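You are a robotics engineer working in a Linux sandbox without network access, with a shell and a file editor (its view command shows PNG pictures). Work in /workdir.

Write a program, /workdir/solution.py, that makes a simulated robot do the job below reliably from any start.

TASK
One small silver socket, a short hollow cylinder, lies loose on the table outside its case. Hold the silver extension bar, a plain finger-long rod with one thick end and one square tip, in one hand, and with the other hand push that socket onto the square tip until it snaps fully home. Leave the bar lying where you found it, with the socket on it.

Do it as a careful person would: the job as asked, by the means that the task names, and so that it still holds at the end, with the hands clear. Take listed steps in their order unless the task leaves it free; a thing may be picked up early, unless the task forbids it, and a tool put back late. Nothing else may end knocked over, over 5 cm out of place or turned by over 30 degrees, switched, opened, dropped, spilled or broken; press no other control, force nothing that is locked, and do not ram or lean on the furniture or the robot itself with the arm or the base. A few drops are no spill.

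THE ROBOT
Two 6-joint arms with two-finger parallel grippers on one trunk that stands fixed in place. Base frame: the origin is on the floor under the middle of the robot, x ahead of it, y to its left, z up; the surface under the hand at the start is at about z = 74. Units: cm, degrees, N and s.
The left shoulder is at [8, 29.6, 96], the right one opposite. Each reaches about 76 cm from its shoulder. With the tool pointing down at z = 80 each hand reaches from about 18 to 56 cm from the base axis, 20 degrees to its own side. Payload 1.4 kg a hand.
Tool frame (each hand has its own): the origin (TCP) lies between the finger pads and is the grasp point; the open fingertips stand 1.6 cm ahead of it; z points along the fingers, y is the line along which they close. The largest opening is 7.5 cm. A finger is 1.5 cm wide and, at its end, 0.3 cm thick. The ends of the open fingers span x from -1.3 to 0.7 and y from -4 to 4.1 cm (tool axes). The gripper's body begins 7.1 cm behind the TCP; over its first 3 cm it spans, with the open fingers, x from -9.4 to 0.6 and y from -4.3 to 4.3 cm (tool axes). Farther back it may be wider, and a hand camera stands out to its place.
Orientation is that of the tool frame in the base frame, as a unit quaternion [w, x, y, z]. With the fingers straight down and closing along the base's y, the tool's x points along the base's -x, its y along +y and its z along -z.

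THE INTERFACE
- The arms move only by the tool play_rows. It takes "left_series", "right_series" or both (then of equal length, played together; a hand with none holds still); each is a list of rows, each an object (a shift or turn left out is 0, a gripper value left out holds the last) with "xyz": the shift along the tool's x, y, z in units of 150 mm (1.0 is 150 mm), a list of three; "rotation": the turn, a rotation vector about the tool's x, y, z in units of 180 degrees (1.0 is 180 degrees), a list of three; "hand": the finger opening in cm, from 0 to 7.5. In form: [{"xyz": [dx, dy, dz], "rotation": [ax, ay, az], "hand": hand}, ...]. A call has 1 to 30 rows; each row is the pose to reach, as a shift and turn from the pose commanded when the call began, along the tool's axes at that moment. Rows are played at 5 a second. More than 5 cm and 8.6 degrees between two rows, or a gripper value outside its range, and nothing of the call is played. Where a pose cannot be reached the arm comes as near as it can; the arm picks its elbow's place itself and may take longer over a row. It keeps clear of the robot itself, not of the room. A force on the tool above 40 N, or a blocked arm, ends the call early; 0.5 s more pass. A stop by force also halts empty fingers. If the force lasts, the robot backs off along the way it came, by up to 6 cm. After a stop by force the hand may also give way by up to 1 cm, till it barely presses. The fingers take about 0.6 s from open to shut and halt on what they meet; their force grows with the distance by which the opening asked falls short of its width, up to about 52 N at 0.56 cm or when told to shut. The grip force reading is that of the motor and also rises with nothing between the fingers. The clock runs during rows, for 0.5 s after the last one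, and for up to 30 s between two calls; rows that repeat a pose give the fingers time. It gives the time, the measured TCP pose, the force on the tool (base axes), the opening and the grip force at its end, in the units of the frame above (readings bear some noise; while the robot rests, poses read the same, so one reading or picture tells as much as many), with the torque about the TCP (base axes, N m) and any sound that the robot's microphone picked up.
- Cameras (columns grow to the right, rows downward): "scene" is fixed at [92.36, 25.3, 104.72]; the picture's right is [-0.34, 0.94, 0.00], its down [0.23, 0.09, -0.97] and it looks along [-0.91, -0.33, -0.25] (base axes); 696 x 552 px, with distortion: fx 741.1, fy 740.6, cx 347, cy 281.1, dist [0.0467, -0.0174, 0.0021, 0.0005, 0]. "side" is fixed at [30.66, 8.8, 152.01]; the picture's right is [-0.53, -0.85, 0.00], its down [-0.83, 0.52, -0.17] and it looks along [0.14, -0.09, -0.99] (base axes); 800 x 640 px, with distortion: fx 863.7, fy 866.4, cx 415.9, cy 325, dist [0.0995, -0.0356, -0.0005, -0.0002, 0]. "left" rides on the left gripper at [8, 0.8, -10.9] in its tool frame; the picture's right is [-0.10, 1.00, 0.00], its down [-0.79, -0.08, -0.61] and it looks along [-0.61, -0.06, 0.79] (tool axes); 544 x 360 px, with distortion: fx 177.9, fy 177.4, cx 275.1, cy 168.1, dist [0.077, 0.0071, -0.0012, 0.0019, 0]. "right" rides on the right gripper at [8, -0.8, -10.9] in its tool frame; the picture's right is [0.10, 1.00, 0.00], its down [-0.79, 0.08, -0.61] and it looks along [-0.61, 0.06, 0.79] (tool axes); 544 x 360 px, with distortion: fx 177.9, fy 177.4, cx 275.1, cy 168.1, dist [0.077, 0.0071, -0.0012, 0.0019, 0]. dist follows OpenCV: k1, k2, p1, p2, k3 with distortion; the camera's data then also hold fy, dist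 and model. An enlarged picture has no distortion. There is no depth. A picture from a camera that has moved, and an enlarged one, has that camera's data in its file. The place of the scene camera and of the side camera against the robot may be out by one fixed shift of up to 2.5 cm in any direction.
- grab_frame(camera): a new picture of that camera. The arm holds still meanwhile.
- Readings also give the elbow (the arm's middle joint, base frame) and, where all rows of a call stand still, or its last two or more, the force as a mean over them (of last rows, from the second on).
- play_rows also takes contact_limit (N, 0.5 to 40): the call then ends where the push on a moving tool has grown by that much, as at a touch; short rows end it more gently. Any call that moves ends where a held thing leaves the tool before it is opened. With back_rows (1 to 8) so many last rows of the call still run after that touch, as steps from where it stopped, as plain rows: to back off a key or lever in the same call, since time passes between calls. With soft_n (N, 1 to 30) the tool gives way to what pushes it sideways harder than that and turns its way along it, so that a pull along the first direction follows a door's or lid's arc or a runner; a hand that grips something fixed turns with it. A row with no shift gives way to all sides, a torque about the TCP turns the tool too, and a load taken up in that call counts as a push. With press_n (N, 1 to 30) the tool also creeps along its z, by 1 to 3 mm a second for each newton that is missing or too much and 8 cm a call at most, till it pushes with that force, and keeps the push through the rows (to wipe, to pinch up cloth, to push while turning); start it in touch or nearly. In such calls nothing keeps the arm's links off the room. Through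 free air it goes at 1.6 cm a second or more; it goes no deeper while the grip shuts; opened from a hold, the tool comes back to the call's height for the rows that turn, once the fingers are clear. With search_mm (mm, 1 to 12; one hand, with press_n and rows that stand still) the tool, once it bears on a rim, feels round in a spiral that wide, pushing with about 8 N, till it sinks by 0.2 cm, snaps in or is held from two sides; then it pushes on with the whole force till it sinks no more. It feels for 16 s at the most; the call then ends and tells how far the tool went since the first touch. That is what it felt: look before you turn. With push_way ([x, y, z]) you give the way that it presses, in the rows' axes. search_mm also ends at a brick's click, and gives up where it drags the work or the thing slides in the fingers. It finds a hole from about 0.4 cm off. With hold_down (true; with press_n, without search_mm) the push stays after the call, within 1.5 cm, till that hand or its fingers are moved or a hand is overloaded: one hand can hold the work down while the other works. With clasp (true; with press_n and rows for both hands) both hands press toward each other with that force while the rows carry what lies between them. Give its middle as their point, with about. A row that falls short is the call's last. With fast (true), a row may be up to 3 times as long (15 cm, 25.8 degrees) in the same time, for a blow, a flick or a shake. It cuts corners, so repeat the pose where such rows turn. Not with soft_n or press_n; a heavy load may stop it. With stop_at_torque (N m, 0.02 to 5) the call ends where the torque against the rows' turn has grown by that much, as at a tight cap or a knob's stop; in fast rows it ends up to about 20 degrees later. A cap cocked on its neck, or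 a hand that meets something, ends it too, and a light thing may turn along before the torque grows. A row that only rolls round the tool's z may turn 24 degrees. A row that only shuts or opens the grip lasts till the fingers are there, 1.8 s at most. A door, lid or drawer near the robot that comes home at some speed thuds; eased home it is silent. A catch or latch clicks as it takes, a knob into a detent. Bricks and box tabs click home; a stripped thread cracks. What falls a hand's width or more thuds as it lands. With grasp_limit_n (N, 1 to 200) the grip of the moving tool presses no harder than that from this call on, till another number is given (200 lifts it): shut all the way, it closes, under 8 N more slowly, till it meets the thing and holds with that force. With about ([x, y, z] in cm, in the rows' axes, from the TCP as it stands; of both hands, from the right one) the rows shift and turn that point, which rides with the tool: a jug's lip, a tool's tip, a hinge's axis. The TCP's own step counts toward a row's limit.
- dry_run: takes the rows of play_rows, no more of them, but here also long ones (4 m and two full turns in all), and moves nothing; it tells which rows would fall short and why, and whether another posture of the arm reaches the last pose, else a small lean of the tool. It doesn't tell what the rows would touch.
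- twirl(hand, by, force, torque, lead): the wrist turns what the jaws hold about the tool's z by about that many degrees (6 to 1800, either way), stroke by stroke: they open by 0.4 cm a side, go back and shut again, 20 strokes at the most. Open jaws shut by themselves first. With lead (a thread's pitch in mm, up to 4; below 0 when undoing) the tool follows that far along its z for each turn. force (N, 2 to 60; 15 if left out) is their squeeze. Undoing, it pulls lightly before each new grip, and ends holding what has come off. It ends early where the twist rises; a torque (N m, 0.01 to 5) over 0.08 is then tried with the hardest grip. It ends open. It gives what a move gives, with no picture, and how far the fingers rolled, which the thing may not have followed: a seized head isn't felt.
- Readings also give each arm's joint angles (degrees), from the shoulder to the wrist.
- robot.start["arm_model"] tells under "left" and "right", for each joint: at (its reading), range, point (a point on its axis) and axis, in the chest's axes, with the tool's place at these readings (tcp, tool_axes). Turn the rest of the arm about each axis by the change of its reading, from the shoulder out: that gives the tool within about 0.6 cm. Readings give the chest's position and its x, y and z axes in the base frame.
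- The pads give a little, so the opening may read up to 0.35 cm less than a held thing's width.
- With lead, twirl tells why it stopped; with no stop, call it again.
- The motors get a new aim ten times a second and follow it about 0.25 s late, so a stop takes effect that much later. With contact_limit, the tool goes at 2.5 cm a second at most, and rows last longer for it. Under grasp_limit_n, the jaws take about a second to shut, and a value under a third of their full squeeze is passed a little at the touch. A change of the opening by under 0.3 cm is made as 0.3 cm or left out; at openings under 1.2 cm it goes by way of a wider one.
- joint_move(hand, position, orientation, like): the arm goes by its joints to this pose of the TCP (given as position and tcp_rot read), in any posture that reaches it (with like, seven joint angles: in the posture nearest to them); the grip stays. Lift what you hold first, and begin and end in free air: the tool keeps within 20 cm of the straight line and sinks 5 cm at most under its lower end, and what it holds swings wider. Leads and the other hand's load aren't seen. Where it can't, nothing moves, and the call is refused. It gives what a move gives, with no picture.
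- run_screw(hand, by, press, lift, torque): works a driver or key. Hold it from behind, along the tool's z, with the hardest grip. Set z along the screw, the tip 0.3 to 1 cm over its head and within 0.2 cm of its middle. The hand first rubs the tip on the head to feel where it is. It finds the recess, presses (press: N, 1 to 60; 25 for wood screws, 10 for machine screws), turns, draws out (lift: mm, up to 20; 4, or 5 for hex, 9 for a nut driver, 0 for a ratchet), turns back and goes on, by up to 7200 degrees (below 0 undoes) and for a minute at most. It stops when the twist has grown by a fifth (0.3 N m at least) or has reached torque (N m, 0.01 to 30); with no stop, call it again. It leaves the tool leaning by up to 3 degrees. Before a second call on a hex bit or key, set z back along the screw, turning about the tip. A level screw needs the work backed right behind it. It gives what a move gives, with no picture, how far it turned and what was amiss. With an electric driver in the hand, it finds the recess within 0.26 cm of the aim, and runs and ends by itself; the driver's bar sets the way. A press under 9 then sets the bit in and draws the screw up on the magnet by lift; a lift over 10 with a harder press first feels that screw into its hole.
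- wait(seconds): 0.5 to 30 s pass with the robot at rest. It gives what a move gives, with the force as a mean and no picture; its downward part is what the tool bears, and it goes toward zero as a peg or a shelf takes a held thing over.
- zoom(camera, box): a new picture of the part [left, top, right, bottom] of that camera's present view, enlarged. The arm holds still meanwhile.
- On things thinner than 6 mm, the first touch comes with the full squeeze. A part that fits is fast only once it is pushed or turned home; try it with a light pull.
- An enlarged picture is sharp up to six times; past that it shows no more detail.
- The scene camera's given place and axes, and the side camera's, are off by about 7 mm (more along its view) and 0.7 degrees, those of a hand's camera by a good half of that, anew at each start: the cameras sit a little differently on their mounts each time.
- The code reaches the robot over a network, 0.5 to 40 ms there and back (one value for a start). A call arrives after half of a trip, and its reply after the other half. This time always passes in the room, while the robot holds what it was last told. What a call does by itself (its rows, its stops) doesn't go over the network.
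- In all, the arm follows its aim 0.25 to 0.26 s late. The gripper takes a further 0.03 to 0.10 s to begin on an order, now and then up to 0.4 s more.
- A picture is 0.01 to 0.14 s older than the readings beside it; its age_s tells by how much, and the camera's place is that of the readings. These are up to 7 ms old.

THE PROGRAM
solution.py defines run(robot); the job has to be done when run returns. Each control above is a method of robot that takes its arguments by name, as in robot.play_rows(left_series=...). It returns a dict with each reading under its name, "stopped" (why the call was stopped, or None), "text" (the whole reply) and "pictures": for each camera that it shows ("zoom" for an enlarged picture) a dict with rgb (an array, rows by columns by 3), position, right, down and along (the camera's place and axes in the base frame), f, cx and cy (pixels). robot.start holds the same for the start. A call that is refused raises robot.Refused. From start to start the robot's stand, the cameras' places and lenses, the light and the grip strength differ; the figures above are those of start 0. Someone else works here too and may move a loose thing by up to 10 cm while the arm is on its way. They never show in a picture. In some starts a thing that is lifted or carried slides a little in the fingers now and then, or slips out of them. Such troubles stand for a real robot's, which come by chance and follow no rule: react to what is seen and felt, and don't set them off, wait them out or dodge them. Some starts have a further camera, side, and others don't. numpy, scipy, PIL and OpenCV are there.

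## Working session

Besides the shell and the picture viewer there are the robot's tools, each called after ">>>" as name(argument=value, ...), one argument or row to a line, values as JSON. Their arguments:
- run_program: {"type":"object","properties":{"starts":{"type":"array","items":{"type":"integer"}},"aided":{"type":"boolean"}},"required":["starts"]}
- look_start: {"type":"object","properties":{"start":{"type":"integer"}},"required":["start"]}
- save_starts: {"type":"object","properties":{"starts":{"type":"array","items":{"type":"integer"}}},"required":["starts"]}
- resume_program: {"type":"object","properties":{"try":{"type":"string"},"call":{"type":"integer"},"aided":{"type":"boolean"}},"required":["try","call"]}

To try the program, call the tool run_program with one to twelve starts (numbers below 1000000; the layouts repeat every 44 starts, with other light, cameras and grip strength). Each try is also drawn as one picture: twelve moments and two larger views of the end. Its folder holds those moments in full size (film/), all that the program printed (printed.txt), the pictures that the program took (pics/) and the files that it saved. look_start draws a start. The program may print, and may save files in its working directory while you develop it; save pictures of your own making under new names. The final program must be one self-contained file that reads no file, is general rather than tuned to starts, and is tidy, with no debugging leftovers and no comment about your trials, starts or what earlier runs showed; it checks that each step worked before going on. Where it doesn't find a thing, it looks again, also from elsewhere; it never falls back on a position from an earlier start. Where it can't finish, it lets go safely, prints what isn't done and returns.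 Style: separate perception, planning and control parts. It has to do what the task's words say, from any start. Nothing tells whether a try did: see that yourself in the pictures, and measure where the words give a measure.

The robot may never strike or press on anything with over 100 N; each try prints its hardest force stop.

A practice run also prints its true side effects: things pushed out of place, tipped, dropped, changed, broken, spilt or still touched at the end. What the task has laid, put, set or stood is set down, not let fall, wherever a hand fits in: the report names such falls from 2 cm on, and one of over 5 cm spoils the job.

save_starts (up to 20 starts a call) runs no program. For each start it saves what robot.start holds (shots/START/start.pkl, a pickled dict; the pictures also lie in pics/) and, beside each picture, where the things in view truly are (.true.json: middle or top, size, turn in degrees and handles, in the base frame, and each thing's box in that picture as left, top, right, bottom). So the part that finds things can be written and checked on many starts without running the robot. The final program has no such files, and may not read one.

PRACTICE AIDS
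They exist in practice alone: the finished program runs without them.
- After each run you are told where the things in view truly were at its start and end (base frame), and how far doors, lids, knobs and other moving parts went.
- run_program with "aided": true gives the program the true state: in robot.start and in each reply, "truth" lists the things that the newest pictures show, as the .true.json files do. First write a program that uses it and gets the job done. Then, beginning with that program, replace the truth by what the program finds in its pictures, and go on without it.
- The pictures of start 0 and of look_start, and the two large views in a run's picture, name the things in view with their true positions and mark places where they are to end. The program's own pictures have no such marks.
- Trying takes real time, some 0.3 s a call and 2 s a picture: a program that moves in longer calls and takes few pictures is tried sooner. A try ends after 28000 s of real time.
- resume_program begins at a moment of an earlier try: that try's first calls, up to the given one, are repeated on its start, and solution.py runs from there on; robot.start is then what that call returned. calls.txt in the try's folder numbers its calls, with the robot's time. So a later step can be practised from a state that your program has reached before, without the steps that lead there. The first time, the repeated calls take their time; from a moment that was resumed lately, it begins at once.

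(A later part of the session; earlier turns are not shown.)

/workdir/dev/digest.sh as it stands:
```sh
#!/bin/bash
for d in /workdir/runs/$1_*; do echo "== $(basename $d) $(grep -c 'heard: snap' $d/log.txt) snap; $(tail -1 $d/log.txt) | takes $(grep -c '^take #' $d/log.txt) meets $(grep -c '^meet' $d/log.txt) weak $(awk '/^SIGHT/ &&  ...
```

```bash
cd /workdir && dev/digest.sh 048; for s in 137 139; do echo "=========== $s"; sed -n '/^meet/,$p' runs/048_start$s/log.txt | grep -E "^ look|  press|RIM|PRINT|^meet|  held|snap|^take #" | cut -c1-130; done
```

```text
== 048_start136 1 snap; end 145 202.2 cpu 28 | takes 2 meets 1 weak 0 pushes 4
== 048_start137 1 snap; end 296 397.8 cpu 80 | takes 3 meets 3 weak 3 pushes 4
PRINT #140 Setback: the tip did not find the hole
PRINT #167 Setback: the roll of the squares is not clear
== 048_start138 1 snap; end 140 194.6 cpu 31 | takes 2 meets 1 weak 0 pushes 4
== 048_start139 1 snap; end 369 487.4 cpu 69 | takes 5 meets 4 weak 1 pushes 4
PRINT #120 Setback: the tip did not find the hole
PRINT #157 Setback: the tip did not find the hole
PRINT #187 Setback: the tip did not find the hole
PRINT #240 Setback: stopped in row 6 (left hand): the held thing left the tool
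== 048_start140 1 snap; end 130 181.5 cpu 23 | takes 2 meets 1 weak 0 pushes 4
== 048_start141 1 snap; end 142 195.0 cpu 27 | takes 2 meets 1 weak 0 pushes 4
== 048_start142 1 snap; end 140 195.2 cpu 26 | takes 2 meets 1 weak 0 pushes 4
== 048_start143 1 snap; end 134 182.0 cpu 24 | takes 2 meets 1 weak 0 pushes 4
== 048_start144 1 snap; end 124 172.9 cpu 26 | takes 2 meets 1 weak 0 pushes 4
== 048_start145 1 snap; end 141 194.4 cpu 28 | takes 2 meets 1 weak 0 pushes 4
== 048_start146 1 snap; end 122 171.8 cpu 26 | takes 2 meets 1 weak 0 pushes 4
== 048_start147 1 snap; end 150 201.0 cpu 25 | takes 2 meets 1 weak 0 pushes 4
=========== 137
meet #100 t=135.4 
 look #107 [ 5.12 -8.32  5.44] [ 0.3 -0.3 -1.3] -> [ 6.57 -8.55  5.9 ] [  8.3   0.7 -23.1]
 look #115 [ 6.34 -6.59  5.29] [-0.2 -0.4 -1.4] -> [ 8.21 -6.46  5.26] [ 2.8 -1.9  4.9]
 look #128 [-0.03 -0.18  4.19] [ 0.9 -0.1  0.5] -> [0.32 0.55 3.36] [-4.7 -1.8  0.9]
 look #136 [ 0.14 -0.02  1.51] [-0.  -0.1 -0.3] -> [0.18 0.3  2.04] [-0.4  0.1 -0.8]
  pressing from [0.18 0.3  2.04] [-0.4  0.1 -0.8]
  press #137 F [0.  0.  2.5] trim [-0.18 -0.3  -2.04] -> [ 0.65 -0.33 -0.27] [-10.4   7.4  -1.4]
  press #138 F [0.  0.  2.5] trim [-0.46  0.25 -2.04] -> [ 0.43  0.12 -0.14] [-10.4   7.3  -0.6]
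RIM -0.14
  press #139 F [1.2 1.2 2.5] trim [-0.46  0.25 -2.04] -> [-0.81 -1.16 -0.2 ] [-10.3   6.9  -0.8]
  press #140 F [0. 0. 0.] trim [-0.46  0.25 -2.04] -> [0.37 0.67 1.64] [-0.6  0.4  0.3]
PRINT #140 Setback: the tip did not find the hole
  held left [0.2  0.01 0.25] [-0.   0.5  0.1] roll -5 0
  held right [ 0.23 -0.03  0.16] [ 0.2  6.2 -4.3] roll -176 0
meet #143 t=175.1 
 look #150 [ 7.16 -6.12  5.38] [ 0.2 -0.6 -1.4] -> [ 8.12 -6.68  5.21] [ 5.3 -0.3  2.2]
 look #158 [6.04 6.66 5.54] [-0.4 -0.4  1. ] -> [3.66 8.13 7.5 ] [ 0.  -3.9  8.7]
 look #166 [ 6.21 -6.56  5.55] [-0.1 -0.3 -1.5] -> [ 7.05 -6.81  5.59] [ 6.4 -2.8  0.9]
PRINT #167 Setback: the roll of the squares is not clear
  held left [0.15 0.01 0.28] [-0.   5.7  0.2] roll 0 0
  held right [-0.    0.01  0.56] [-0.1 16.1  0.4] roll -178 None
take #184 t=237.9 right
  held right [0.2  0.   0.45] [-0.   0.3  0.7] roll 86 0
meet #237 t=298.2 
 look #245 [ 6.07 -7.07  5.47] [ 0.2 -0.5 -1.5] -> [ 7.69 -8.18  5.6 ] [ 4.8  0.4 34. ]
 look #253 [ 4.59 -8.54  5.35] [ 0.1 -0.5 -1.4] -> [ 4.98 -9.73  6.14] [ 5.  -2.8  3.6]
 look #258 [ 0.07 -0.22  4.02] [ 0.5 -0.   0. ] -> [ 0.51 -0.04  3.31] [-0.7 -0.5  0.1]
 look #262 [0.01 0.01 1.57] [0.1 0.4 0.2] -> [0.02 0.03 1.69] [ 0.3  0.6 -0.1]
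  pressing from [0.02 0.03 1.69] [ 0.3  0.6 -0.1]
  press #263 F [0.  0.  2.5] trim [-0.02 -0.03 -1.69] -> [ 0.02 -0.21  0.13] [-8.9  7.8 -0.6]
  press #264 F [0.  0.  2.5] trim [ 0.23  0.42 -1.69] -> [ 0.44  0.04 -0.02] [-9.  8.  0.]
  press #265 F [0.  0.  2.5] trim [ 0.13  0.66 -1.69] -> [0.09 0.37 0.01] [-9.3  7.9  0.2]
RIM 0.01
  press #266 F [1.2 1.2 2.5] trim [ 0.13  0.66 -1.69] -> [-0.15 -0.03 -0.15] [-9.3  7.7 -0.9]
  press #267 F [0.  0.  2.5] trim [ 0.13  0.66 -1.69] -> [ 0.02  0.01 -0.54] [-1.4 -0.  -0.9]
#268 t=349.5 None ['heard: snap']
  press #268 F [0.  0.  2.5] trim [ 0.13  0.66 -1.69] -> [ 0.1  -0.04 -1.11] [-1.8  0.2 -1.2]
  press #269 F [ 0.  0. -4.] trim [ 0.13  0.66 -1.69] -> [-0.02  0.02 -0.3 ] [-0.1  0.2 -0.7]
  press #270 F [0.  0.  2.5] trim [ 0.13  0.66 -1.69] -> [ 0.09 -0.02 -1.13] [-1.9  0.6 -1.1]
  press #271 F [0. 0. 0.] trim [ 0.13  0.66 -1.69] -> [-0.    0.03 -0.6 ] [-1.1  0.7 -0.8]
  held left [0.15 0.01 0.18] [ 0.   8.9 -0.1] roll 1 0
PRINT #296 The socket is on the bar, and the bar lies where it was found.
=========== 139
meet #85 t=96.0 
 look #92 [-2.72 -9.22  5.41] [0.6 0.2 1.8] -> [ -2.19 -10.61   4.7 ] [ 9.3 -0.4 27.2]
 look #100 [-7.53  5.2   5.32] [-0.1  0.2 -1. ] -> [-7.62  4.    7.68] [ 3.5  2.9 -6.7]
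 look #105 [-0.05  0.24  4.09] [ 0.3 -0.  -0.2] -> [0.36 0.33 3.78] [ 1.3  0.8 -0.6]
 look #115 [-0.15  0.05  1.6 ] [-3.1 -0.3  0.3] -> [-0.19 -0.03  1.73] [-3.4 -0.7  0.5]
  pressing from [-0.19 -0.03  1.73] [-3.4 -0.7  0.5]
  press #116 F [0.  0.  2.5] trim [ 0.19  0.03 -1.73] -> [-0.21  0.31 -0.22] [-7.   8.8 -0.2]
  press #117 F [0.  0.  2.5] trim [ 0.64  0.03 -1.73] -> [ 0.12  0.47 -0.29] [-6.6  9.  -0.4]
RIM -0.29
  press #118 F [1.2 1.2 2.5] trim [ 0.64  0.03 -1.73] -> [-0.23  0.1  -0.21] [-7.1  8.9 -0.5]
  press #119 F [0.  0.  2.5] trim [ 0.64  0.03 -1.73] -> [-0.09  0.27 -0.23] [ 0.3  0.2 -1. ]
  press #120 F [0. 0. 0.] trim [ 0.64  0.03 -1.73] -> [0.6  0.34 1.38] [ 0.   0.2 -0.2]
PRINT #120 Setback: the tip did not find the hole
  held left [0.07 0.01 0.18] [-0.   0.2  0.4] roll 159 0
  held right [ 0.23 -0.01  0.22] [-0.   4.2  0.7] roll 180 0
meet #123 t=153.1 
 look #130 [-7.58  5.2   5.38] [-0.6  0.4 -1.4] -> [-7.41  4.18  7.01] [ 2.6  4.9 -7.7]
 look #142 [-0.03 -0.02  4.09] [-1.6 -0.6  0.9] -> [0.14 0.04 4.08] [-1.4  0.5  0.8]
 look #152 [-0.19  0.01  1.61] [-2.6 -0.5  1. ] -> [-0.18  0.01  1.71] [-2.4 -0.9  0.6]
  pressing from [-0.18  0.01  1.71] [-2.4 -0.9  0.6]
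  press #153 F [0.  0.  2.5] trim [ 0.18 -0.01 -1.71] -> [-0.47  0.42 -0.4 ] [-6.5  8.9 -0.9]
  press #154 F [0.  0.  2.5] trim [ 0.85 -0.09 -1.71] -> [ 0.47  0.56 -0.57] [-6.3  9.   0.4]
RIM -0.57
  press #155 F [1.2 1.2 2.5] trim [ 0.85 -0.09 -1.71] -> [-0.23 -0.12 -0.43] [-6.6  8.7 -0.6]
  press #156 F [0.  0.  2.5] trim [ 0.85 -0.09 -1.71] -> [-0.17  0.06 -0.38] [ 0.5 -0.2 -1.1]
  press #157 F [0. 0. 0.] trim [ 0.85 -0.09 -1.71] -> [0.91 0.29 1.42] [-0.3  0.1  0.3]
PRINT #157 Setback: the tip did not find the hole
  held left [0.04 0.01 0.2 ] [-0.   0.4  0.5] roll 158 0
  held right [ 0.23 -0.01  0.22] [-0.   4.2  0.6] roll 180 0
meet #160 t=198.6 
 look #167 [-7.56  5.38  5.41] [-0.2  0.6 -1.5] -> [-7.73  4.39  8.06] [ 2.4  4.8 -7.2]
 look #172 [-0.05  0.11  4.01] [ 0.   0.2 -0.2] -> [ 0.42 -0.06  3.4 ] [ 2.7  1.4 -0.4]
 look #182 [0.01 0.11 1.51] [-2.5 -0.1  0.5] -> [-0.02 -0.    1.55] [-2.8 -0.6 -0.1]
  pressing from [-0.02 -0.    1.55] [-2.8 -0.6 -0.1]
  press #183 F [0.  0.  2.5] trim [ 0.02  0.   -1.55] -> [-0.16  0.45 -0.18] [-6.9  8.5 -0.2]
  press #184 F [0.  0.  2.5] trim [ 0.43 -0.11 -1.55] -> [ 0.36  0.51 -0.28] [-6.9  8.9 -0. ]
RIM -0.28
  press #185 F [1.2 1.2 2.5] trim [ 0.43 -0.11 -1.55] -> [-0.17 -0.02 -0.19] [-7.1  9.  -0.8]
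  press #186 F [0.  0.  2.5] trim [ 0.43 -0.11 -1.55] -> [-0.06  0.21 -0.18] [ 0.2  0.2 -1.1]
  press #187 F [0. 0. 0.] trim [ 0.43 -0.11 -1.55] -> [0.38 0.13 1.2 ] [ 0.2  0.  -0.3]
PRINT #187 Setback: the tip did not find the hole
  held left [0.03 0.01 0.21] [-0.   0.8  0.5] roll 157 0
  held right [ 0.22 -0.    0.24] [-0.   4.2  0.5] roll 179 0
take #204 t=259.2 left
  held left [0.14 0.01 0.12] [-0.   0.4  0.5] roll 159 0
PRINT #240 Setback: stopped in row 6 (left hand): the held thing left the tool
  held right [ 0.25 -0.02  0.19] [ 0.   4.1 -0.5] roll -179 None
take #241 t=307.8 left
  held left [-0.17  0.01  0.23] [ 0.  -0.5  1.2] roll 78 0
take #290 t=373.2 right
  held right [ 0.01 -0.02  0.13] [-0.  -0.3 -0.3] roll -9 0
meet #321 t=404.0 
 look #328 [-6.66 -6.61  5.6 ] [-0.7 -0.3 -0.9] -> [-5.29 -6.57  6.81] [-2.5  1.8 -6.3]
 look #333 [-0.33 -0.12  4.15] [-0.2  0.3 -0. ] -> [-0.43 -0.32  4.45] [-3.1  1.9 -1.8]
 look #339 [-0.01  0.02  1.44] [0.2 0.3 0.6] -> [0.09 0.12 1.46] [0.2 0.3 0. ]
  pressing from [0.09 0.12 1.46] [0.2 0.3 0. ]
  press #340 F [0.  0.  2.5] trim [-0.09 -0.12 -1.46] -> [-0.05  0.06 -0.14] [-7.3 10.2 -0.6]
  press #341 F [0.  0.  2.5] trim [ 0.22  0.11 -1.46] -> [ 0.1   0.11 -0.25] [-7.6 10.3 -0.5]
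RIM -0.25
  press #342 F [1.2 1.2 2.5] trim [ 0.22  0.11 -1.46] -> [-0.15 -0.2  -0.33] [-7.8 10.  -0.8]
  press #343 F [0.  0.  2.5] trim [ 0.22  0.11 -1.46] -> [-0.02 -0.06 -0.81] [0.1 2.  0. ]
#344 t=442.5 None ['heard: snap']
  press #344 F [0.  0.  2.5] trim [ 0.22  0.11 -1.46] -> [-0.05 -0.02 -1.35] [0.5 2.9 0.9]
  press #345 F [ 0.  0. -4.] trim [ 0.22  0.11 -1.46] -> [-0.02  0.06 -0.38] [0.4 1.1 0.8]
  press #346 F [0.  0.  2.5] trim [ 0.22  0.11 -1.46] -> [-0.04 -0.06 -1.31] [0.3 2.8 0.7]
  press #347 F [0. 0. 0.] trim [ 0.22  0.11 -1.46] -> [ 0.08  0.02 -0.75] [0.4 1.9 0.7]
  held left [-0.22 -0.    0.29] [ 0.  -0.2  0.4] roll 78 0
PRINT #369 The socket is on the bar, and the bar lies where it was found.
```

```bash
cd /workdir && cat dev/build.sh && wc -l src/*.py && ls
```

```text
#!/bin/bash
# usage: build.sh [extra dev files]  -> solution.py
cd /workdir
python3 - "$@" <<'P'
import sys,glob
parts=[open(f).read().strip('\n') for f in sorted(glob.glob('src/*.py'))]
text='\n\n\n'.join(parts)+'\n'
open('dev/full.py','w').write(text)
for f in sys.argv[1:]: text+=open('dev/'+f).read()
open('solution.py','w').write(text)
compile(text,'solution.py','exec')
P
  123 src/a_geometry.py
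  131 src/b_shapes.py
  154 src/c_fit.py
   57 src/d_camera.py
   57 src/e_search.py
  163 src/f_pair.py
  245 src/g_plan.py
  119 src/h_rig.py
  352 src/i_job.py
 1401 total
dev
mont.py
pics
runs
shots
solution.py
src
src_bak042
src_bak044
start0
summ.py
```

```bash
cd /workdir && cat src/i_job.py
```

```text
# ======================================================================================
# Control: finding, taking and laying down
# ======================================================================================

class Handler:
    """What one hand does with one part."""

    # Height over the grasp, opening, tolerance of the move, and the miss that still lets the hand go on.
    DESCENT = ((9.0, 7.5, 3.0, 4.0), (5.0, 5.5, 0.6, 2.0), (2.5, 4.0, 0.2, 1.0),
               (1.0, 3.4, 0.15, 0.7), (0.3, 3.0, 0.08, 0.5), (0.0, 3.0, 0.08, 0.45))

    def __init__(self, rig, camera, thing):
        self.rig, self.camera, self.thing = rig, camera, thing
        self.hand, self.arm = thing.hand, rig.arms[thing.hand]

    def rise(self, height):
        goal = raised(self.rig.tool(self.hand), height)
        self.rig.move({self.hand: goal}, pace=1.2)
        self.rig.settle(self.hand, goal, 1.2, tries=2)

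    def back_off(self, distance):
        """Draws the hand back along the axis of its part."""
        tool = self.rig.commanded[self.hand]
        self.rig.move({self.hand: shifted(tool, -distance * (tool @ hold_pose(self.thing.part))[:3, 2])}, pace=1.2)

    def clear_table(self, height):
        shortfall = TABLE_Z + 1.3 + height - self.rig.tool(self.hand)[2, 3]
        if shortfall > 2.0:
            self.rise(shortfall)

    def stand_by(self):
        height = 14.0 if self.thing.held is None else CARRY_HEIGHT
        goal = waiting_pose(self.hand, height)
        if apart(self.rig.commanded[self.hand], goal, 10.0) > 2.0:
            self.clear_table(min(height, 9.0))
            self.rig.move({self.hand: goal})

    def sight(self, poses, doubt, rolls=(0.0,), part=None):
        """Looks at the part near some poses in one place; gives the best fit, in the base frame."""
        part, tool = part or self.thing.part, self.rig.tool(self.hand)
        picture = self.camera.look_at(part, inverse(tool) @ poses[0], 1.3 + 2 * doubt)
        fit, lying = NO_FIT, self.thing.held is None
        for depth in (0.0, 1.2):  # a weak fit of a lying part may be one at a wrong distance
            wider = self.camera.locate(picture, tool, self.rig.opening(self.hand), part, poses,
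                                       (doubt, doubt, min(1.0 + 5 * (doubt + depth), 5.0), 6.0, depth), rolls, lying)
            fit = wider if wider.score > fit.score + 0.04 else fit
            if fit.score > 0.5 or not lying:
                break
        return fit

    def sight_either_way(self, lying, doubt):
        part = self.thing.part
        return self.sight([lying, reversed_pose(part, lying)], doubt, part.rolls())

    def survey(self):
        """The likeliest fit of the part in the camera's present view of the table, in the base frame."""
        camera, part, tool, opening = self.camera, self.thing.part, self.rig.tool(self.hand), self.rig.opening(self.hand)
        camera.calibrate(opening)
        eye, fits = tool @ camera.mount, []
        for spot in glinting_spots(camera.zoom([camera.matrix[0, 2], 0.0], 2.5), eye, part):
            picture = camera.zoom(*camera.framing(transform(inverse(tool), [spot]), part.length / 2 + 1.5))
            fits.append(camera.locate(picture, tool, opening, part, rough_poses(picture, eye, part, spot),
                                      (0.2, 0.25, 5.0, 10.0, 1.8), part.rolls()[::2]))
        return max(fits, key=lambda fit: fit.score, default=NO_FIT)

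    def candidates(self):
        """Poses at which the part may lie, as seen from one lookout after another."""
        place, self.thing.place = self.thing.place, None
        for lookout in lookouts(self.arm, place):
            self.clear_table(9.0)
            self.rig.move({self.hand: lookout}, 7.5, 3.5)
            fit = self.survey()
            if fit.score > SEEN - 0.1:
                fit = self.sight_either_way(levelled(self.thing.part, fit.pose), 0.8)
            if fit.score > SEEN - 0.05:
                yield levelled(self.thing.part, fit.pose)

    def approach(self, lying, wanted):
        """Brings the open fingers round the part, looking at each step; tells the hold, or None if the part is lost."""
        rig, part, step = self.rig, self.thing.part, 0
        for tries in range(len(self.DESCENT) + 7):
            height, opening, tolerance, allowed = self.DESCENT[step]
            if step < 2:
                hold = reaching_hold(self.arm, part, lying, wanted)
            if hold is None:
                return None
            before = rig.tool(self.hand)
            rig.reach(self.hand, grasp_pose(part, lying, hold, height), tolerance, opening, 0.4 + 0.25 * height)
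            doubt = min(0.15 + 0.12 * apart(before, rig.tool(self.hand), 10.0), 1.7)
            if step == 0:
                self.camera.calibrate(rig.opening(self.hand))
            fit = self.sight_either_way(lying, doubt) if step < 2 else self.sight([lying], doubt)
            if fit.score < SEEN:
                return None
            lying = self.thing.place = fit.pose
            miss = apart(rig.tool(self.hand), grasp_pose(part, lying, hold, height), 4.0)
            step += miss < allowed + 0.1 * (tries - step)  # the table may keep a fingertip from going lower
            if step == len(self.DESCENT):
                return hold
        return None

    def take(self, wanted):
        """Finds the part and shuts the fingers on it."""
        thing = self.thing
        thing.hold = next(filter(None, (self.approach(lying, wanted) for lying in self.candidates())), None)
        if thing.hold is None:
            raise Setback(f"the {thing.part.name} was not found within reach")
        if thing.home is None:
            thing.home, thing.home_hold = thing.place, thing.hold
        roll = roll_in_hand(inverse(self.rig.tool(self.hand)) @ thing.place)
        thing.held = hold_pose(thing.part, thing.hold) @ screw(roll)
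        self.rig.grip(self.hand, 0.0, 6)

    def has_lost_it(self):
        """Notes where the held part is, and whether the fingers have shut on nothing."""
        thing = self.thing
        if thing.held is not None:
            thing.place = self.rig.tool(self.hand) @ thing.held
            if self.rig.opening(self.hand) > 2 * thing.part.radius + 0.2:  # a stop has halted the fingers
                self.rig.grip(self.hand, 0.0, 6)
            if self.rig.opening(self.hand) < thing.part.radius:
                thing.held = thing.hold = None
        return thing.held is None

    def check_hold(self):
        """Measures how the part lies in the fingers."""
        thing = self.thing
        if self.has_lost_it():
            raise Setback(f"the {thing.part.name} is not in the fingers")
        fit = self.sight([thing.place], 0.35, np.radians([-15, 0, 15]))
        if fit.score > SEEN:
            thing.held = inverse(self.rig.tool(self.hand)) @ fit.pose
        if fit.score < SEEN or (thing.hold and apart(unrolled(thing.held), hold_pose(thing.part, thing.hold), 2.0) > 1.0):
            thing.hold = None

    def lay_down(self, lying, cant=0.0):
        thing, hand = self.thing, self.hand
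        goal = release_pose(thing, lying, cant)
        self.clear_table(CARRY_HEIGHT)
        self.rig.move({hand: raised(goal, CARRY_HEIGHT)})
        self.rig.reach(hand, raised(goal, 1.2), 0.15)
        self.rig.lower(hand, 1.2)
        thing.held, thing.hold, thing.place = None, None, lying
        for opening in (1.9, 2.4, 3.2):
            self.rig.grip(hand, opening, 3)
        self.rise(5.5)


# ======================================================================================
# Control: joining the parts
# ======================================================================================

class Joiner:
    """What both hands do together."""

    PRELOAD, OFFSET, TILT = 2.5, 0.32, (-8.5, 8.5)  # of the tip as it lands on the socket: N, cm and degrees
    SWEEPS = (((2.3, 0.3), 0.0), ((0.6, 2.3), 0.0), ((2.3, 1.0), 3.0), ((1.0, 2.3), -3.0), ((1.2, 1.2), 0.0))
    EASING = touch(4, PRELOAD), touch(2, PRELOAD)  # depths compare only under the same load

    def __init__(self, rig, cameras, bar, socket):
        self.rig, self.cameras, self.bar, self.socket = rig, cameras, bar, socket
        self.pair = self.pressing = None

    def meet(self):
        """Brings the hands into each other's view, twisted so that the two squares agree."""
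        rig, bar, socket = self.rig, self.bar, self.socket
        for _ in range(3):
            meeting = Meeting(rig.arms, bar, socket)
            distant = meeting.tools(16.0, meeting.ASIDE)
            for hand in sorted(HANDS, key=lambda hand: SIDE[hand] * rig.commanded[hand][1, 3]):
                rig.move({hand: distant[hand]})
            rig.move(meeting.tools(5.0, meeting.ASIDE))
            self.pair = Pair(rig, self.cameras, bar, socket)
            self.pair.look(HEX_ROLLS)
            if abs(Meeting.twist_for(bar, socket) - meeting.twist) < 10 * DEGREE:
                return
            rig.move(distant)
        raise Setback("the roll of the squares is not clear")

    def line_up(self):
        """Brings the socket's square hole in front of the tip."""
        socket = self.socket
        for gap, tolerance, drift in ((4.0, 0.4, 0.6), (1.5, 0.2, 0.15)):
            self.rig.reach(socket.hand, self.pair.socket_tool(gap), tolerance, point=on_axis(socket.held, SOCKET.length))
            self.pair.loosen_skew(drift, 3 * drift)
            self.pair.look()
        self.pressing = Pressing(self.rig, self.pair)

    def press(self, *legs):
        self.rig.play(self.pressing.paths(*legs))
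        return self.pair.misfit()

    def land(self):
        """Sets the tip down tilted and off centre, so that one corner dips into the hole; gives the gap then read."""
        stance = {"offset": self.OFFSET, "turn": (*self.TILT, 0.0)}
        for _ in range(7):
            misfit = self.press(touch(6, gap=1.5, **stance), touch(5, **stance), touch(4, self.PRELOAD, **stance))
            self.pressing.trim[8] -= 0.85 * misfit[5]
            if misfit[:2].min() > 0.09 and misfit[:2].max() < 0.62:
                return misfit[2]
            self.pressing.trim[3:5] += 0.85 * (self.OFFSET - misfit[:2])
        raise Setback("the tip could not be set on the socket")

    def engage(self):
        """Slides the dipped corner to the hole's corner, straightens up, and tries whether the tip goes deeper."""
        rim = self.land()
        misfit = self.press(*[touch(4, self.PRELOAD, side, turn=(*self.TILT, roll)) for side, roll in self.SWEEPS])
        if np.abs(misfit[:2]).max() < 0.4:
            misfit = self.press(touch(10, 3.5, (1.0, 1.0)), touch(3, 5.0), touch(3, 8.0), touch(2, 8.0), *self.EASING)
            if misfit[2] < rim - 0.12 and np.abs(misfit[:2]).max() < 0.45:
                return
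        misfit = self.press(touch(8, gap=1.5))
        if misfit[2] > 0.6 or np.abs(misfit[:2]).max() > 0.45:  # a tip that is in the hole does not come away so lightly
            raise Setback("the tip did not find the hole")

    def push(self, force, angle):
        """One firm, rocking push; gives the gap read after it."""
        return self.press(touch(7, force), *rocking(force, angle), touch(5, 8.0), *self.EASING)[2]

    def press_home(self):
        """Pushes till the socket is heard to snap, tries it with a light pull, and seats it again."""
        for force, angle in ((19.0, 4.0), (24.0, 6.0), (27.0, 7.0)):
            pressed = self.push(force, angle)
            if self.rig.snapped:
                break
        pull = [touch(1, -4.0)] if self.rig.snapped else rocking(-4.0, 5.0)  # rocking frees a socket that only jams
        self.rig.snapped = self.press(touch(4, -4.0), *pull)[2] < pressed + 1.8
        if not self.rig.snapped:
            raise Setback("the socket did not snap home")
        self.push(14.0, 3.0)
        self.press(touch(3))


# ======================================================================================
# Control: the job
# ======================================================================================

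class Job:
    TRIES = 16

    def __init__(self, robot):
        self.rig = Rig(robot)
        self.cameras = {hand: Camera(robot, hand, self.rig.reported(hand)) for hand in HANDS}
        self.bar, self.socket = Thing(BAR, "left"), Thing(SOCKET, "right")
        self.handlers = {thing.hand: Handler(self.rig, self.cameras[thing.hand], thing)
                         for thing in (self.bar, self.socket)}
        self.joinings = 0

    def fetch(self, thing, wanted):
        """Gets a part into its hand with the wanted hold, by way of a handier place if need be."""
        handler = self.handlers[thing.hand]
        for _ in range(3):
            if serves(thing.hold, wanted):
                return
            self.handlers[OTHER[thing.hand]].stand_by()
            if thing.held is not None:
                handler.lay_down(handy_place(handler.arm, thing, wanted))
            handler.take(wanted)
            handler.rise(CARRY_HEIGHT)
            handler.check_hold()
        if not serves(thing.hold, wanted):
            raise Setback(f"the {thing.part.name} is not held well")

    def join(self):
        self.joinings += 1
        for thing in (self.bar, self.socket):
            if self.joinings % 4 == 0:  # the present holds may be what keeps the parts from fitting
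                thing.hold = None
            self.fetch(thing, WORKING_HOLD)
        joiner = Joiner(self.rig, self.cameras, self.bar, self.socket)
        joiner.meet()
        joiner.line_up()
        joiner.engage()
        joiner.press_home()

    def take_stock(self):
        """Finds out what the hands hold, leaves a fitted socket to the bar, and takes the hands apart."""
        rig, bar, socket = self.rig, self.bar, self.socket
        bar_handler, socket_handler = self.handlers[bar.hand], self.handlers[socket.hand]
        bar.part = FITTED_BAR if rig.snapped else BAR
        bar_is_loose, socket_is_loose = bar_handler.has_lost_it(), socket_handler.has_lost_it()
        if rig.snapped and not socket_is_loose:
            if bar_is_loose:
                bar_handler.back_off(4.0)
                bar_handler.stand_by()
                socket_handler.lay_down(lying_at(SOCKET, socket.place[:2, 3], heading_of(socket.place)))
            else:
                socket.held = socket.hold = None
                rig.grip(socket.hand, 4.0, 5)
        for distance in (5.0, 3.0):
            if apart(*map(rig.tool, HANDS), 0.0) < 14.0:
                socket_handler.back_off(distance)
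        for handler in self.handlers.values():
            if handler.thing.held is not None:
                handler.check_hold()

    def put_back(self):
        """Lays the bar where it was found, and looks whether it lies there with the socket on it."""
        bar, handler = self.bar, self.handlers[self.bar.hand]
        self.fetch(bar, bar.home_hold)
        self.handlers[self.socket.hand].stand_by()
        handler.lay_down(bar.home, bar.home_hold.cant)
        fitted, bare = (handler.sight([bar.home], 1.0, BAR.rolls(), part) for part in (FITTED_BAR, BAR))
        if bare.score > max(fitted.score + 0.12, CLEARLY_SEEN):
            self.rig.snapped = False
            raise Setback("the socket has come off the bar")
        if fitted.score < SEEN - 0.05 or apart(upright(fitted.pose), upright(bar.home), 5.0) > 2.5:
            raise Setback("the bar does not lie where it was found")

    def let_go(self):
        """Lays down whatever is still held, and takes both hands clear."""
        for thing in (self.socket, self.bar):
            handler = self.handlers[thing.hand]
            if not handler.has_lost_it():
                self.handlers[OTHER[thing.hand]].stand_by()
                if serves(thing.hold, thing.home_hold):
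                    handler.lay_down(thing.home, thing.home_hold.cant)
                else:
                    handler.lay_down(handy_place(handler.arm, thing, WORKING_HOLD))
        for handler in self.handlers.values():
            handler.stand_by()

    def work(self):
        self.take_stock()
        if not self.rig.snapped:
            self.join()
            self.take_stock()
        self.put_back()


def persist(steps, tries):
    """Runs the steps till they get through, and tells whether they did."""
    for _ in range(tries):
        try:
            for step in steps:
                step()
            return True
        except (Setback, ValueError, cv2.error) as setback:  # a fit that breaks down is a setback too
            print("Setback:", setback)
    return False


def run(robot):
    job = Job(robot)
    done = persist([job.work], Job.TRIES)
    persist([job.take_stock, job.let_go], 4)
    if done:
        print("The socket is on the bar, and the bar lies where it was found.")
    elif job.rig.snapped:
        print("Not done: the socket is on the bar, but the bar was not seen back in its place.")
    else:
        print("Not done: the socket is not on the bar.")
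```

```bash
cd /workdir && cat src/a_geometry.py src/b_shapes.py src/c_fit.py
```

```text
"""Push a loose socket onto the square tip of an extension bar, with two arms.

One hand takes the bar by its thick end, the other the socket by its hex end, so that each hand
camera looks along its own part at the other one.  The cameras line the parts up just above the
table, the arms press them together, and the bar is laid back where it was found.

Units are cm, radians and N.  Poses are 4x4 matrices.  A part's frame has its origin in the
part's rear face and its z along the axis, toward the end that mates.
"""
from collections import namedtuple

import cv2
import numpy as np
from scipy.linalg import block_diag
from scipy.spatial.transform import Rotation

HANDS = ("left", "right")
OTHER = {"left": "right", "right": "left"}
SIDE = {"left": 1.0, "right": -1.0}
TABLE_Z = 74.0
DEGREE = np.pi / 180
RANDOM = np.random.default_rng(0)


class Setback(Exception):
    """A step did not work; the job goes on from whatever state things are in."""


# ======================================================================================
# Geometry
# ======================================================================================

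def unit(vector):
    vector = np.asarray(vector, float)
    return vector / np.linalg.norm(vector, axis=-1, keepdims=True)


def least_squares(matrix, wanted):
    return np.linalg.lstsq(matrix, wanted, rcond=None)[0]


def rotation(vector):
    return Rotation.from_rotvec(vector).as_matrix()


def nearest_rotation(axes):
    """The rotation whose columns are nearest to these three axes."""
    left, _, right = np.linalg.svd(np.transpose(axes))
    return left @ right


def turn_between(start, end):
    """Rotation vector, in the outer frame, that takes one orientation to another."""
    return Rotation.from_matrix(end[..., :3, :3] @ np.swapaxes(start[..., :3, :3], -1, -2)).as_rotvec()


def frame(axes=np.eye(3), origin=(0.0, 0.0, 0.0)):
    pose = np.zeros(np.broadcast_shapes(np.shape(axes)[:-2], np.shape(origin)[:-1]) + (4, 4))
    pose[..., :3, :3], pose[..., :3, 3], pose[..., 3, 3] = axes, origin, 1.0
    return pose


def inverse(pose):
    return frame(pose[:3, :3].T, -pose[:3, :3].T @ pose[:3, 3])


def transform(pose, points):
    return np.asarray(points, float) @ pose[:3, :3].T + pose[:3, 3]


def shifted(pose, shift):
    return frame(pose[..., :3, :3], pose[..., :3, 3] + shift)


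def raised(pose, height):
    return shifted(pose, [0.0, 0.0, height])


def screw(angle=0.0, distance=0.0):
    """A turn about z and a shift along it."""
    return frame(rotation(np.multiply.outer(angle, [0.0, 0.0, 1.0])), [0.0, 0.0, distance])


def on_axis(pose, distance):
    return pose[..., :3, 3] + distance * pose[..., :3, 2]


def heading_of(pose):
    return np.arctan2(pose[1, 2], pose[0, 2])


def level_frame(origin, heading):
    """A frame with its z level along the heading and its x straight down."""
    return frame(screw(heading)[..., :3, :3] @ [[0, 0, 1], [0, 1, 0], [-1, 0, 0]], origin)


def nudged(pose, pivot, steps):
    """Poses shifted and turned by steps (n x 6) about the point `pivot` of their own z axis."""
    axes = rotation(steps[..., 3:]) @ pose[..., :3, :3]
    return frame(axes, on_axis(pose, pivot) + steps[..., :3] - pivot * axes[..., 2])


def steps_from(reference, pivot, poses):
    """The reverse of nudged."""
    return np.concatenate([on_axis(poses, pivot) - on_axis(reference, pivot), turn_between(reference, poses)], -1)


def apart(pose, other, lever):
    """How far two poses differ, with a turn counted by what it does at a lever."""
    return np.linalg.norm(pose[:3, 3] - other[:3, 3]) + lever * np.linalg.norm(turn_between(pose, other))


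def spread(pose, across, along, tilt, roll, depth=0.0):
    """Covariance of a part's pose (tilt and roll in degrees; depth along the line from the origin)."""
    axial, ray = np.outer(pose[:3, 2], pose[:3, 2]), unit(pose[:3, 3])
    radial = np.eye(3) - axial
    return block_diag(across ** 2 * radial + along ** 2 * axial + depth ** 2 * np.outer(ray, ray),
                      (tilt ** 2 * radial + roll ** 2 * axial) * DEGREE ** 2)


FACING = frame(np.diag([1.0, -1.0, -1.0]))


# ======================================================================================
# Perception: the shapes that are looked for
# ======================================================================================

Edges = namedtuple("Edges", "points tangents weights")


def circle_edge(radius, z, weight, count=32):
    angle = np.arange(count) * 2 * np.pi / count
    cos, sin = np.cos(angle), np.sin(angle)
    return Edges(np.c_[radius * cos, radius * sin, np.full(count, z)], np.c_[-sin, cos, 0 * cos],
                 np.full(count, weight))


def line_edge(start, end, weight, count):
    start, end = np.array(start, float), np.array(end, float)
    share = (np.arange(count)[:, None] + 0.5) / count
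    return Edges(start + share * (end - start), np.tile(unit(end - start), (count, 1)), np.full(count, weight))


def corners(half_width, z, sides):
    angle = (np.arange(sides) + 0.5) * 2 * np.pi / sides
    radius = np.broadcast_to(half_width, 2) / np.cos(np.pi / sides)
    return np.c_[radius[0] * np.cos(angle), radius[1] * np.sin(angle), np.full(sides, z)]


def polygon_edges(half_width, z, sides, weight):
    points = corners(half_width, z, sides)
    return [line_edge(points[i - 1], points[i], weight, 24 // sides) for i in range(sides)]


def joined(edges):
    return Edges(*(np.concatenate(column) for column in zip(*edges)))


class Part:
    """A turned part: its profile (z, radius), its sharp edges and perhaps a square tip."""

    RAY_STEPS = np.r_[0.06, 0.1, np.arange(0.2, 3, 0.12), np.arange(3, 20, 0.3)][:, None]

    def __init__(self, name, profile, edges, period, tip=None):
        self.name, self.profile, self.tip = name, np.array(profile, float), tip
        self.period = period  # roll within which either end shows all its looks
        self.radius = self.profile[0, 1]
        self.length = tip[2] if tip else self.profile[-1, 0]
        if tip:
            half, start, end = tip
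            edges = edges + polygon_edges(half, end, 4, 1.3) + polygon_edges(half, start, 4, 0.6)
            edges += [line_edge(a, b, 1.0, 5) for a, b in zip(corners(half, start, 4), corners(half, end, 4))]
        self.sharp = joined(edges)

    def rolls(self):
        """Rolls to try where the roll is not known."""
        return np.arange(0, self.period - 1e-6, 15 * DEGREE)

    def contains(self, points, margin=-0.025):
        z, radius = points[..., 2], np.hypot(points[..., 0], points[..., 1])
        inside = (z > -margin) & (z < self.profile[-1, 0] + margin) & (radius < np.interp(z, *self.profile.T) + margin)
        if self.tip:
            half, start, end = self.tip
            inside |= (z > start) & (z < end + margin) & (np.abs(points[..., :2]).max(-1) < half + margin)
        return inside

    def side_lines(self, eye, up):
        """The outline of the round side and, if it is known which way is up, the horizon mirrored in it."""
        bearing, distance = np.arctan2(eye[1], eye[0]), np.hypot(eye[0], eye[1])
        for (z0, r0), (z1, r1) in zip(self.profile[:-1], self.profile[1:]):
            grazing = (r0 + (r1 - r0) / (z1 - z0) * (eye[2] - z0)) / distance
            if abs(grazing) < 1 and z1 - z0 > 0.12:
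                lines = [(side * np.arccos(grazing), 0.6) for side in (1, -1)]
                if up is not None and z1 - z0 > 1.0:
                    zenith = np.angle(complex(*up[:2]) / complex(*eye[:2]))
                    lines += [(zenith / 2 + side * np.pi / 4, 0.4) for side in (1, -1)]
                for angle, weight in lines:
                    cos, sin = np.cos(bearing + angle), np.sin(bearing + angle)
                    yield line_edge([r0 * cos, r0 * sin, z0], [r1 * cos, r1 * sin, z1], weight,
                                    max(1, int((z1 - z0) / 0.2)))

    def edges(self, eye, hides=None, up=None):
        """The edges that show from the eye; `hides` tells which points lie inside other things."""
        points, tangents, weights = joined([self.sharp, *self.side_lines(eye, up)])
        rays = unit(eye - points)
        way = points[:, None] + rays[:, None] * self.RAY_STEPS
        free = ~(self.contains(way) | (hides(way) if hides else False)).any(1)
        points, tangents, weights, rays = points[free], tangents[free], weights[free], rays[free]
        apart = np.linalg.norm(rays[:, None] - rays, axis=2) * np.linalg.norm(eye)
        runs = unit(np.cross(tangents, rays) + 1e-9)
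        crowding = (np.exp(-(apart / 0.11) ** 2) * (runs @ runs.T) ** 8).sum(1)
        return Edges(points, tangents, 1.3 * weights / np.maximum(crowding, 1.0))

    def streaks(self, eye):
        """Lines along the side that faces the eye: reflections on polished metal run that way."""
        z, angle = np.meshgrid(np.linspace(0.3, self.profile[-1, 0] - 0.3, 8), np.linspace(-0.6, 0.6, 5))
        z, angle = z.ravel(), angle.ravel() + np.arctan2(eye[1], eye[0])
        radius = np.interp(z, *self.profile.T)
        return Edges(np.c_[radius * np.cos(angle), radius * np.sin(angle), z], np.tile([0, 0, 1.0], (40, 1)), np.ones(40))


class Fingers:
    """The two fingers in the tool frame."""

    def __init__(self, opening):
        self.half = opening / 2

    def contains(self, points, margin=0.04):
        x, y, back = points[..., 0], np.abs(points[..., 1]) - self.half, 1.6 - points[..., 2]
        thickness = 0.3 + 0.195 * back + 0.25 * np.maximum(back - 2.8, 0)
        return ((back > -margin) & (x < 0.57 + margin) & (x > -0.52 - 0.91 * back - margin)
                & (y > -margin) & (y < thickness + margin))

    def edges(self, *_):
        lines = [([0.57, 0.36, 1.3], [0.57, 0.83, -1.1], 14), ([-0.7, 0, 1.4], [-2.25, 0, -0.3], 12),
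                 ([0.3, 0, 1.6], [-0.45, 0, 1.6], 4), ([0.52, 0.08, 1.55], [0.52, 0.22, 1.55], 3)]
        outward = np.array([0, self.half, 0])
        return joined([line_edge((start + outward) * [1, side, 1], (end + outward) * [1, side, 1], 1.0, count)
                       for start, end, count in lines for side in (1, -1)])


BAR_PROFILE = [(0, 0.83), (1.77, 0.83), (2.15, 0.605), (6.38, 0.605), (6.47, 0.485)]
BAR_EDGES = [circle_edge(0.81, 0, 1.0), circle_edge(0.83, 1.29, 0.7), *polygon_edges((0.475, 0.52), 0, 4, 1.3)]
BAR = Part("bar", BAR_PROFILE, BAR_EDGES, np.pi, tip=(0.47, 6.47, 7.5))
SOCKET = Part("socket", [(0, 0.805), (1.33, 0.805), (1.43, 0.815), (2.5, 0.815)],
              [circle_edge(0.775, 0, 1.0), circle_edge(0.76, 1.38, 0.7), circle_edge(0.79, 2.5, 1.0),
               *polygon_edges(0.54, 0, 6, 1.3), *polygon_edges((0.468, 0.515), 2.5, 4, 1.3)], np.pi / 2)
HEX_ROLLS = np.arange(3) * np.pi / 3  # the hex end leaves these open for the square end
SEATED_GAP = -1.0  # from the end of the tip to the socket's face, when the socket is home
FITTED_BAR = Part("bar with its socket", BAR_PROFILE + [(6.5, 0.815), (9.0, 0.805)],
                  BAR_EDGES + [circle_edge(0.79, 6.5, 1.0), circle_edge(0.8, 7.62, 0.7), circle_edge(0.775, 9.0, 1.0)],
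                  np.pi)


# ======================================================================================
# Perception: fitting a shape to the edges in a picture
# ======================================================================================

Fit = namedtuple("Fit", "pose score information")
NO_FIT = Fit(np.eye(4), 0.0, np.zeros((6, 6)))

# What is known around a shape: which points of the camera frame lie inside other things, whether the shape
# is free to mirror the table's horizon, and, if it lies on the table, the eye's height over its axis.
Setting = namedtuple("Setting", "hides horizon eye_height", defaults=(None, False, None))


class Picture:
    """An undistorted picture, as a field of edge directions that does not depend on the light."""

    def __init__(self, data):
        self.rgb, self.focal, self.centre = data["rgb"], data["f"], np.array([data["cx"], data["cy"]])
        self.up = np.array([data[axis][2] for axis in ("right", "down", "along")])
        image = 16 * np.sqrt(cv2.GaussianBlur(self.rgb.astype(np.float32), (0, 0), 1.0) + 10)
        dx, dy = cv2.Sobel(image, -1, 1, 0, scale=1 / 8), cv2.Sobel(image, -1, 0, 1, scale=1 / 8)
        cos, sin = (dx * dx - dy * dy).mean(2), (2 * dx * dy).mean(2)
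        energy = np.hypot(cos, sin) + 1e-9
        cos, sin, slope = cos / energy, sin / energy, np.sqrt(energy)
        noise = max(0.8, 3 * np.percentile(slope, 30))
        weight = slope / (noise + 0.6 * slope + 0.9 * cv2.GaussianBlur(slope, (0, 0), 3))
        field = weight[..., None] * np.dstack([cos, sin, cos * cos - sin * sin, 2 * cos * sin])
        self.fields = {0: field.astype(np.float32)}

    def field(self, blur):
        if blur not in self.fields:
            self.fields[blur] = cv2.GaussianBlur(self.fields[0], (0, 0), blur) * np.float32(np.hypot(1, blur / 2))
        return self.fields[blur]

    def pixels(self, points):
        return points[..., :2] / points[..., 2:] * self.focal + self.centre

    def project(self, edges, poses):
        """Edge points in the camera frame, their pixels and their normals in the picture."""
        axes = np.swapaxes(poses[:, :3, :3], 1, 2)
        points, tangents = edges.points @ axes + poses[:, None, :3, 3], edges.tangents @ axes
        run = unit(tangents[..., :2] - points[..., :2] / points[..., 2:] * tangents[..., 2:] + 1e-12)
        return points, self.pixels(points), run[..., ::-1] * [-1, 1]

    def strength(self, pixels, normals, blur):
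        """How clearly an edge with this normal runs through each pixel."""
        cos, sin = normals[..., 0] ** 2 - normals[..., 1] ** 2, 2 * normals[..., 0] * normals[..., 1]
        places = pixels.reshape(-1, *pixels.shape[-2:]).astype(np.float32)
        found = cv2.remap(self.field(blur), places, None, cv2.INTER_LINEAR).reshape(pixels.shape[:-1] + (4,))
        return (0.6 * (found[..., 0] * cos + found[..., 1] * sin)
                + 0.4 * (found[..., 2] * (cos * cos - sin * sin) + found[..., 3] * 2 * cos * sin))

    def scores(self, edges, poses, blur=0):
        if len(edges.points) == 0:
            return np.zeros(len(poses))
        _, pixels, normals = self.project(edges, poses)
        return self.strength(pixels, normals, blur) @ edges.weights / max(edges.weights.sum(), 25.0)


class Search:
    """Finds a shape near an expected pose (camera frame), within a covariance about the pivot."""

    CHAINS = 24

    def __init__(self, picture, shape, expected, covariance, pivot, setting):
        self.picture, self.shape, self.expected, self.pivot = picture, shape, expected, pivot
        self.covariance, self.prior = covariance, np.linalg.inv(covariance + 1e-10 * np.eye(6))
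        self.hides, self.horizon, self.eye_height = setting

    def edges(self, pose):
        hides = self.hides and (lambda points: self.hides(transform(pose, points), pose))
        return self.shape.edges(inverse(pose)[:3, 3], hides, self.picture.up @ pose[:3, :3] if self.horizon else None)

    def off_table(self, poses):
        """A penalty for not lying level on the table; a fit to the reflections inside the outline sinks into it."""
        if self.eye_height is None:
            return 0.0
        height, slope = self.eye_height + on_axis(poses, self.pivot) @ self.picture.up, poses[:, :3, 2] @ self.picture.up
        return 0.03 * np.maximum(np.abs(height) - 1.1, 0) ** 2 + 6.0 * np.maximum(np.abs(slope) - 0.1, 0) ** 2

    def merit(self, edges, poses, blur):
        steps = steps_from(self.expected, self.pivot, poses)
        return self.picture.scores(edges, poses, blur) - 0.004 * ((steps @ self.prior) * steps).sum(1) - self.off_table(poses)

    def best(self, edges, poses, blur, count):
        return poses[np.argsort(-self.merit(edges, poses, blur))[:count]]

    def climb(self, edges, poses, widths):
        """Gauss-Newton steps that pull each edge point onto the picture's edge within a width."""
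        offsets = np.linspace(-2, 2, 9)[:, None]
        for width in widths:
            points, pixels, normals = self.picture.project(edges, poses)
            across = pixels[:, None] + width * offsets[..., None] * normals[:, None]
            pull = self.picture.strength(across, normals[:, None], 0 if width < 2.5 else 1.5 if width < 5 else 4)
            pull = np.maximum(pull, 0) ** 3 * np.exp(-offsets ** 2 / 2)
            total = pull.sum(1) + 1e-9
            miss = width * (pull * offsets).sum(1) / total
            depth = points[..., 2:]
            slope = np.concatenate([normals, -(normals * points[..., :2]).sum(-1, keepdims=True) / depth], -1)
            slope *= self.picture.focal / depth
            jacobian = np.concatenate([slope, np.cross(points - on_axis(poses, self.pivot)[:, None], slope)], -1)
            trust = edges.weights * total / (total + 0.15) / (2 * width) ** 2
            weighted = np.swapaxes(jacobian * trust[..., None], 1, 2)
            information = weighted @ jacobian
            away = steps_from(self.expected, self.pivot, poses)
            steps = np.linalg.solve(information + self.prior, 1.5 * weighted @ miss[..., None] - self.prior @ away[..., None])
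            poses = nudged(poses, self.pivot, steps[..., 0])
        return poses, information

    def scan(self):
        """Rough poses: a grid across the line of sight, then random depths and tilts."""
        edges, place = self.edges(self.expected), on_axis(self.expected, self.pivot)
        if len(edges.points) < 8 or place[2] < 3.0:
            return []
        ray = unit(place)
        sideways = unit(np.cross([0, 1, 0], ray))
        plane = np.array([sideways, np.cross(ray, sideways)])
        pitch = 4 * place[2] / self.picture.focal
        reach = 2.5 * np.sqrt(np.diag(plane @ self.covariance[:3, :3] @ plane.T))
        nx, ny = np.minimum(reach / pitch, 40).astype(int) + 1
        grid = np.mgrid[-nx:nx + 1, -ny:ny + 1].reshape(2, -1).T * pitch @ plane
        poses = self.best(edges, shifted(self.expected, grid), 4, 12)
        steps = RANDOM.multivariate_normal(np.zeros(6), self.covariance, 600)
        jitter = RANDOM.normal(0, min(pitch / 2, reach.min() / 2.5), (600, 2)) @ plane
        steps[:, :3] = np.outer(steps[:, :3] @ ray, ray) + jitter
        steps[:12] = 0
        poses = self.best(edges, nudged(poses[np.arange(600) % len(poses)], self.pivot, steps), 4, self.CHAINS)
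        return self.best(edges, self.climb(edges, poses, (6, 6, 4, 4, 3, 3, 2, 2))[0], 1.5, 2)

    def polish(self, pose):
        edges = self.edges(pose)
        if len(edges.points) < 8:
            return NO_FIT._replace(pose=pose)
        scatter = np.linalg.inv(self.climb(edges, pose[None], (2,))[1][0] / 40 + self.prior)
        steps = RANDOM.multivariate_normal(np.zeros(6), (scatter + scatter.T) / 2, self.CHAINS)
        steps[0] = 0
        poses, information = self.climb(edges, nudged(pose, self.pivot, steps), (2.4, 2.4, 2, 2, 1.5, 1.5, 1.2, 1.2, 1.2))
        merits = self.merit(edges, poses, 0)
        best = merits.argmax()
        return Fit(poses[best], float(merits[best]), information[best])


def fit_shape(picture, shape, expected, covariance, pivot=0.0, setting=Setting(), rolls=(0.0,)):
    """The best fit over the given rolls, and the roll that it started from."""
    rough = []
    for roll in rolls:
        search = Search(picture, shape, expected @ screw(roll), covariance, pivot, setting)
        rough += [(search.merit(search.edges(pose), pose[None], 1.5)[0], roll, search, pose) for pose in search.scan()]
    fits = [(search.polish(pose), roll) for _, roll, search, pose in sorted(rough, key=lambda r: -r[0])[:4]]
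    return max(fits, key=lambda f: f[0].score, default=(NO_FIT._replace(pose=expected), 0.0))


def streakiness(picture, part, poses):
    """A bonus for each of some nearby poses, as far as the picture's streaks run along the part."""
    return 0.4 * picture.scores(part.streaks(inverse(poses[len(poses) // 2])[:3, 3]), poses)
```

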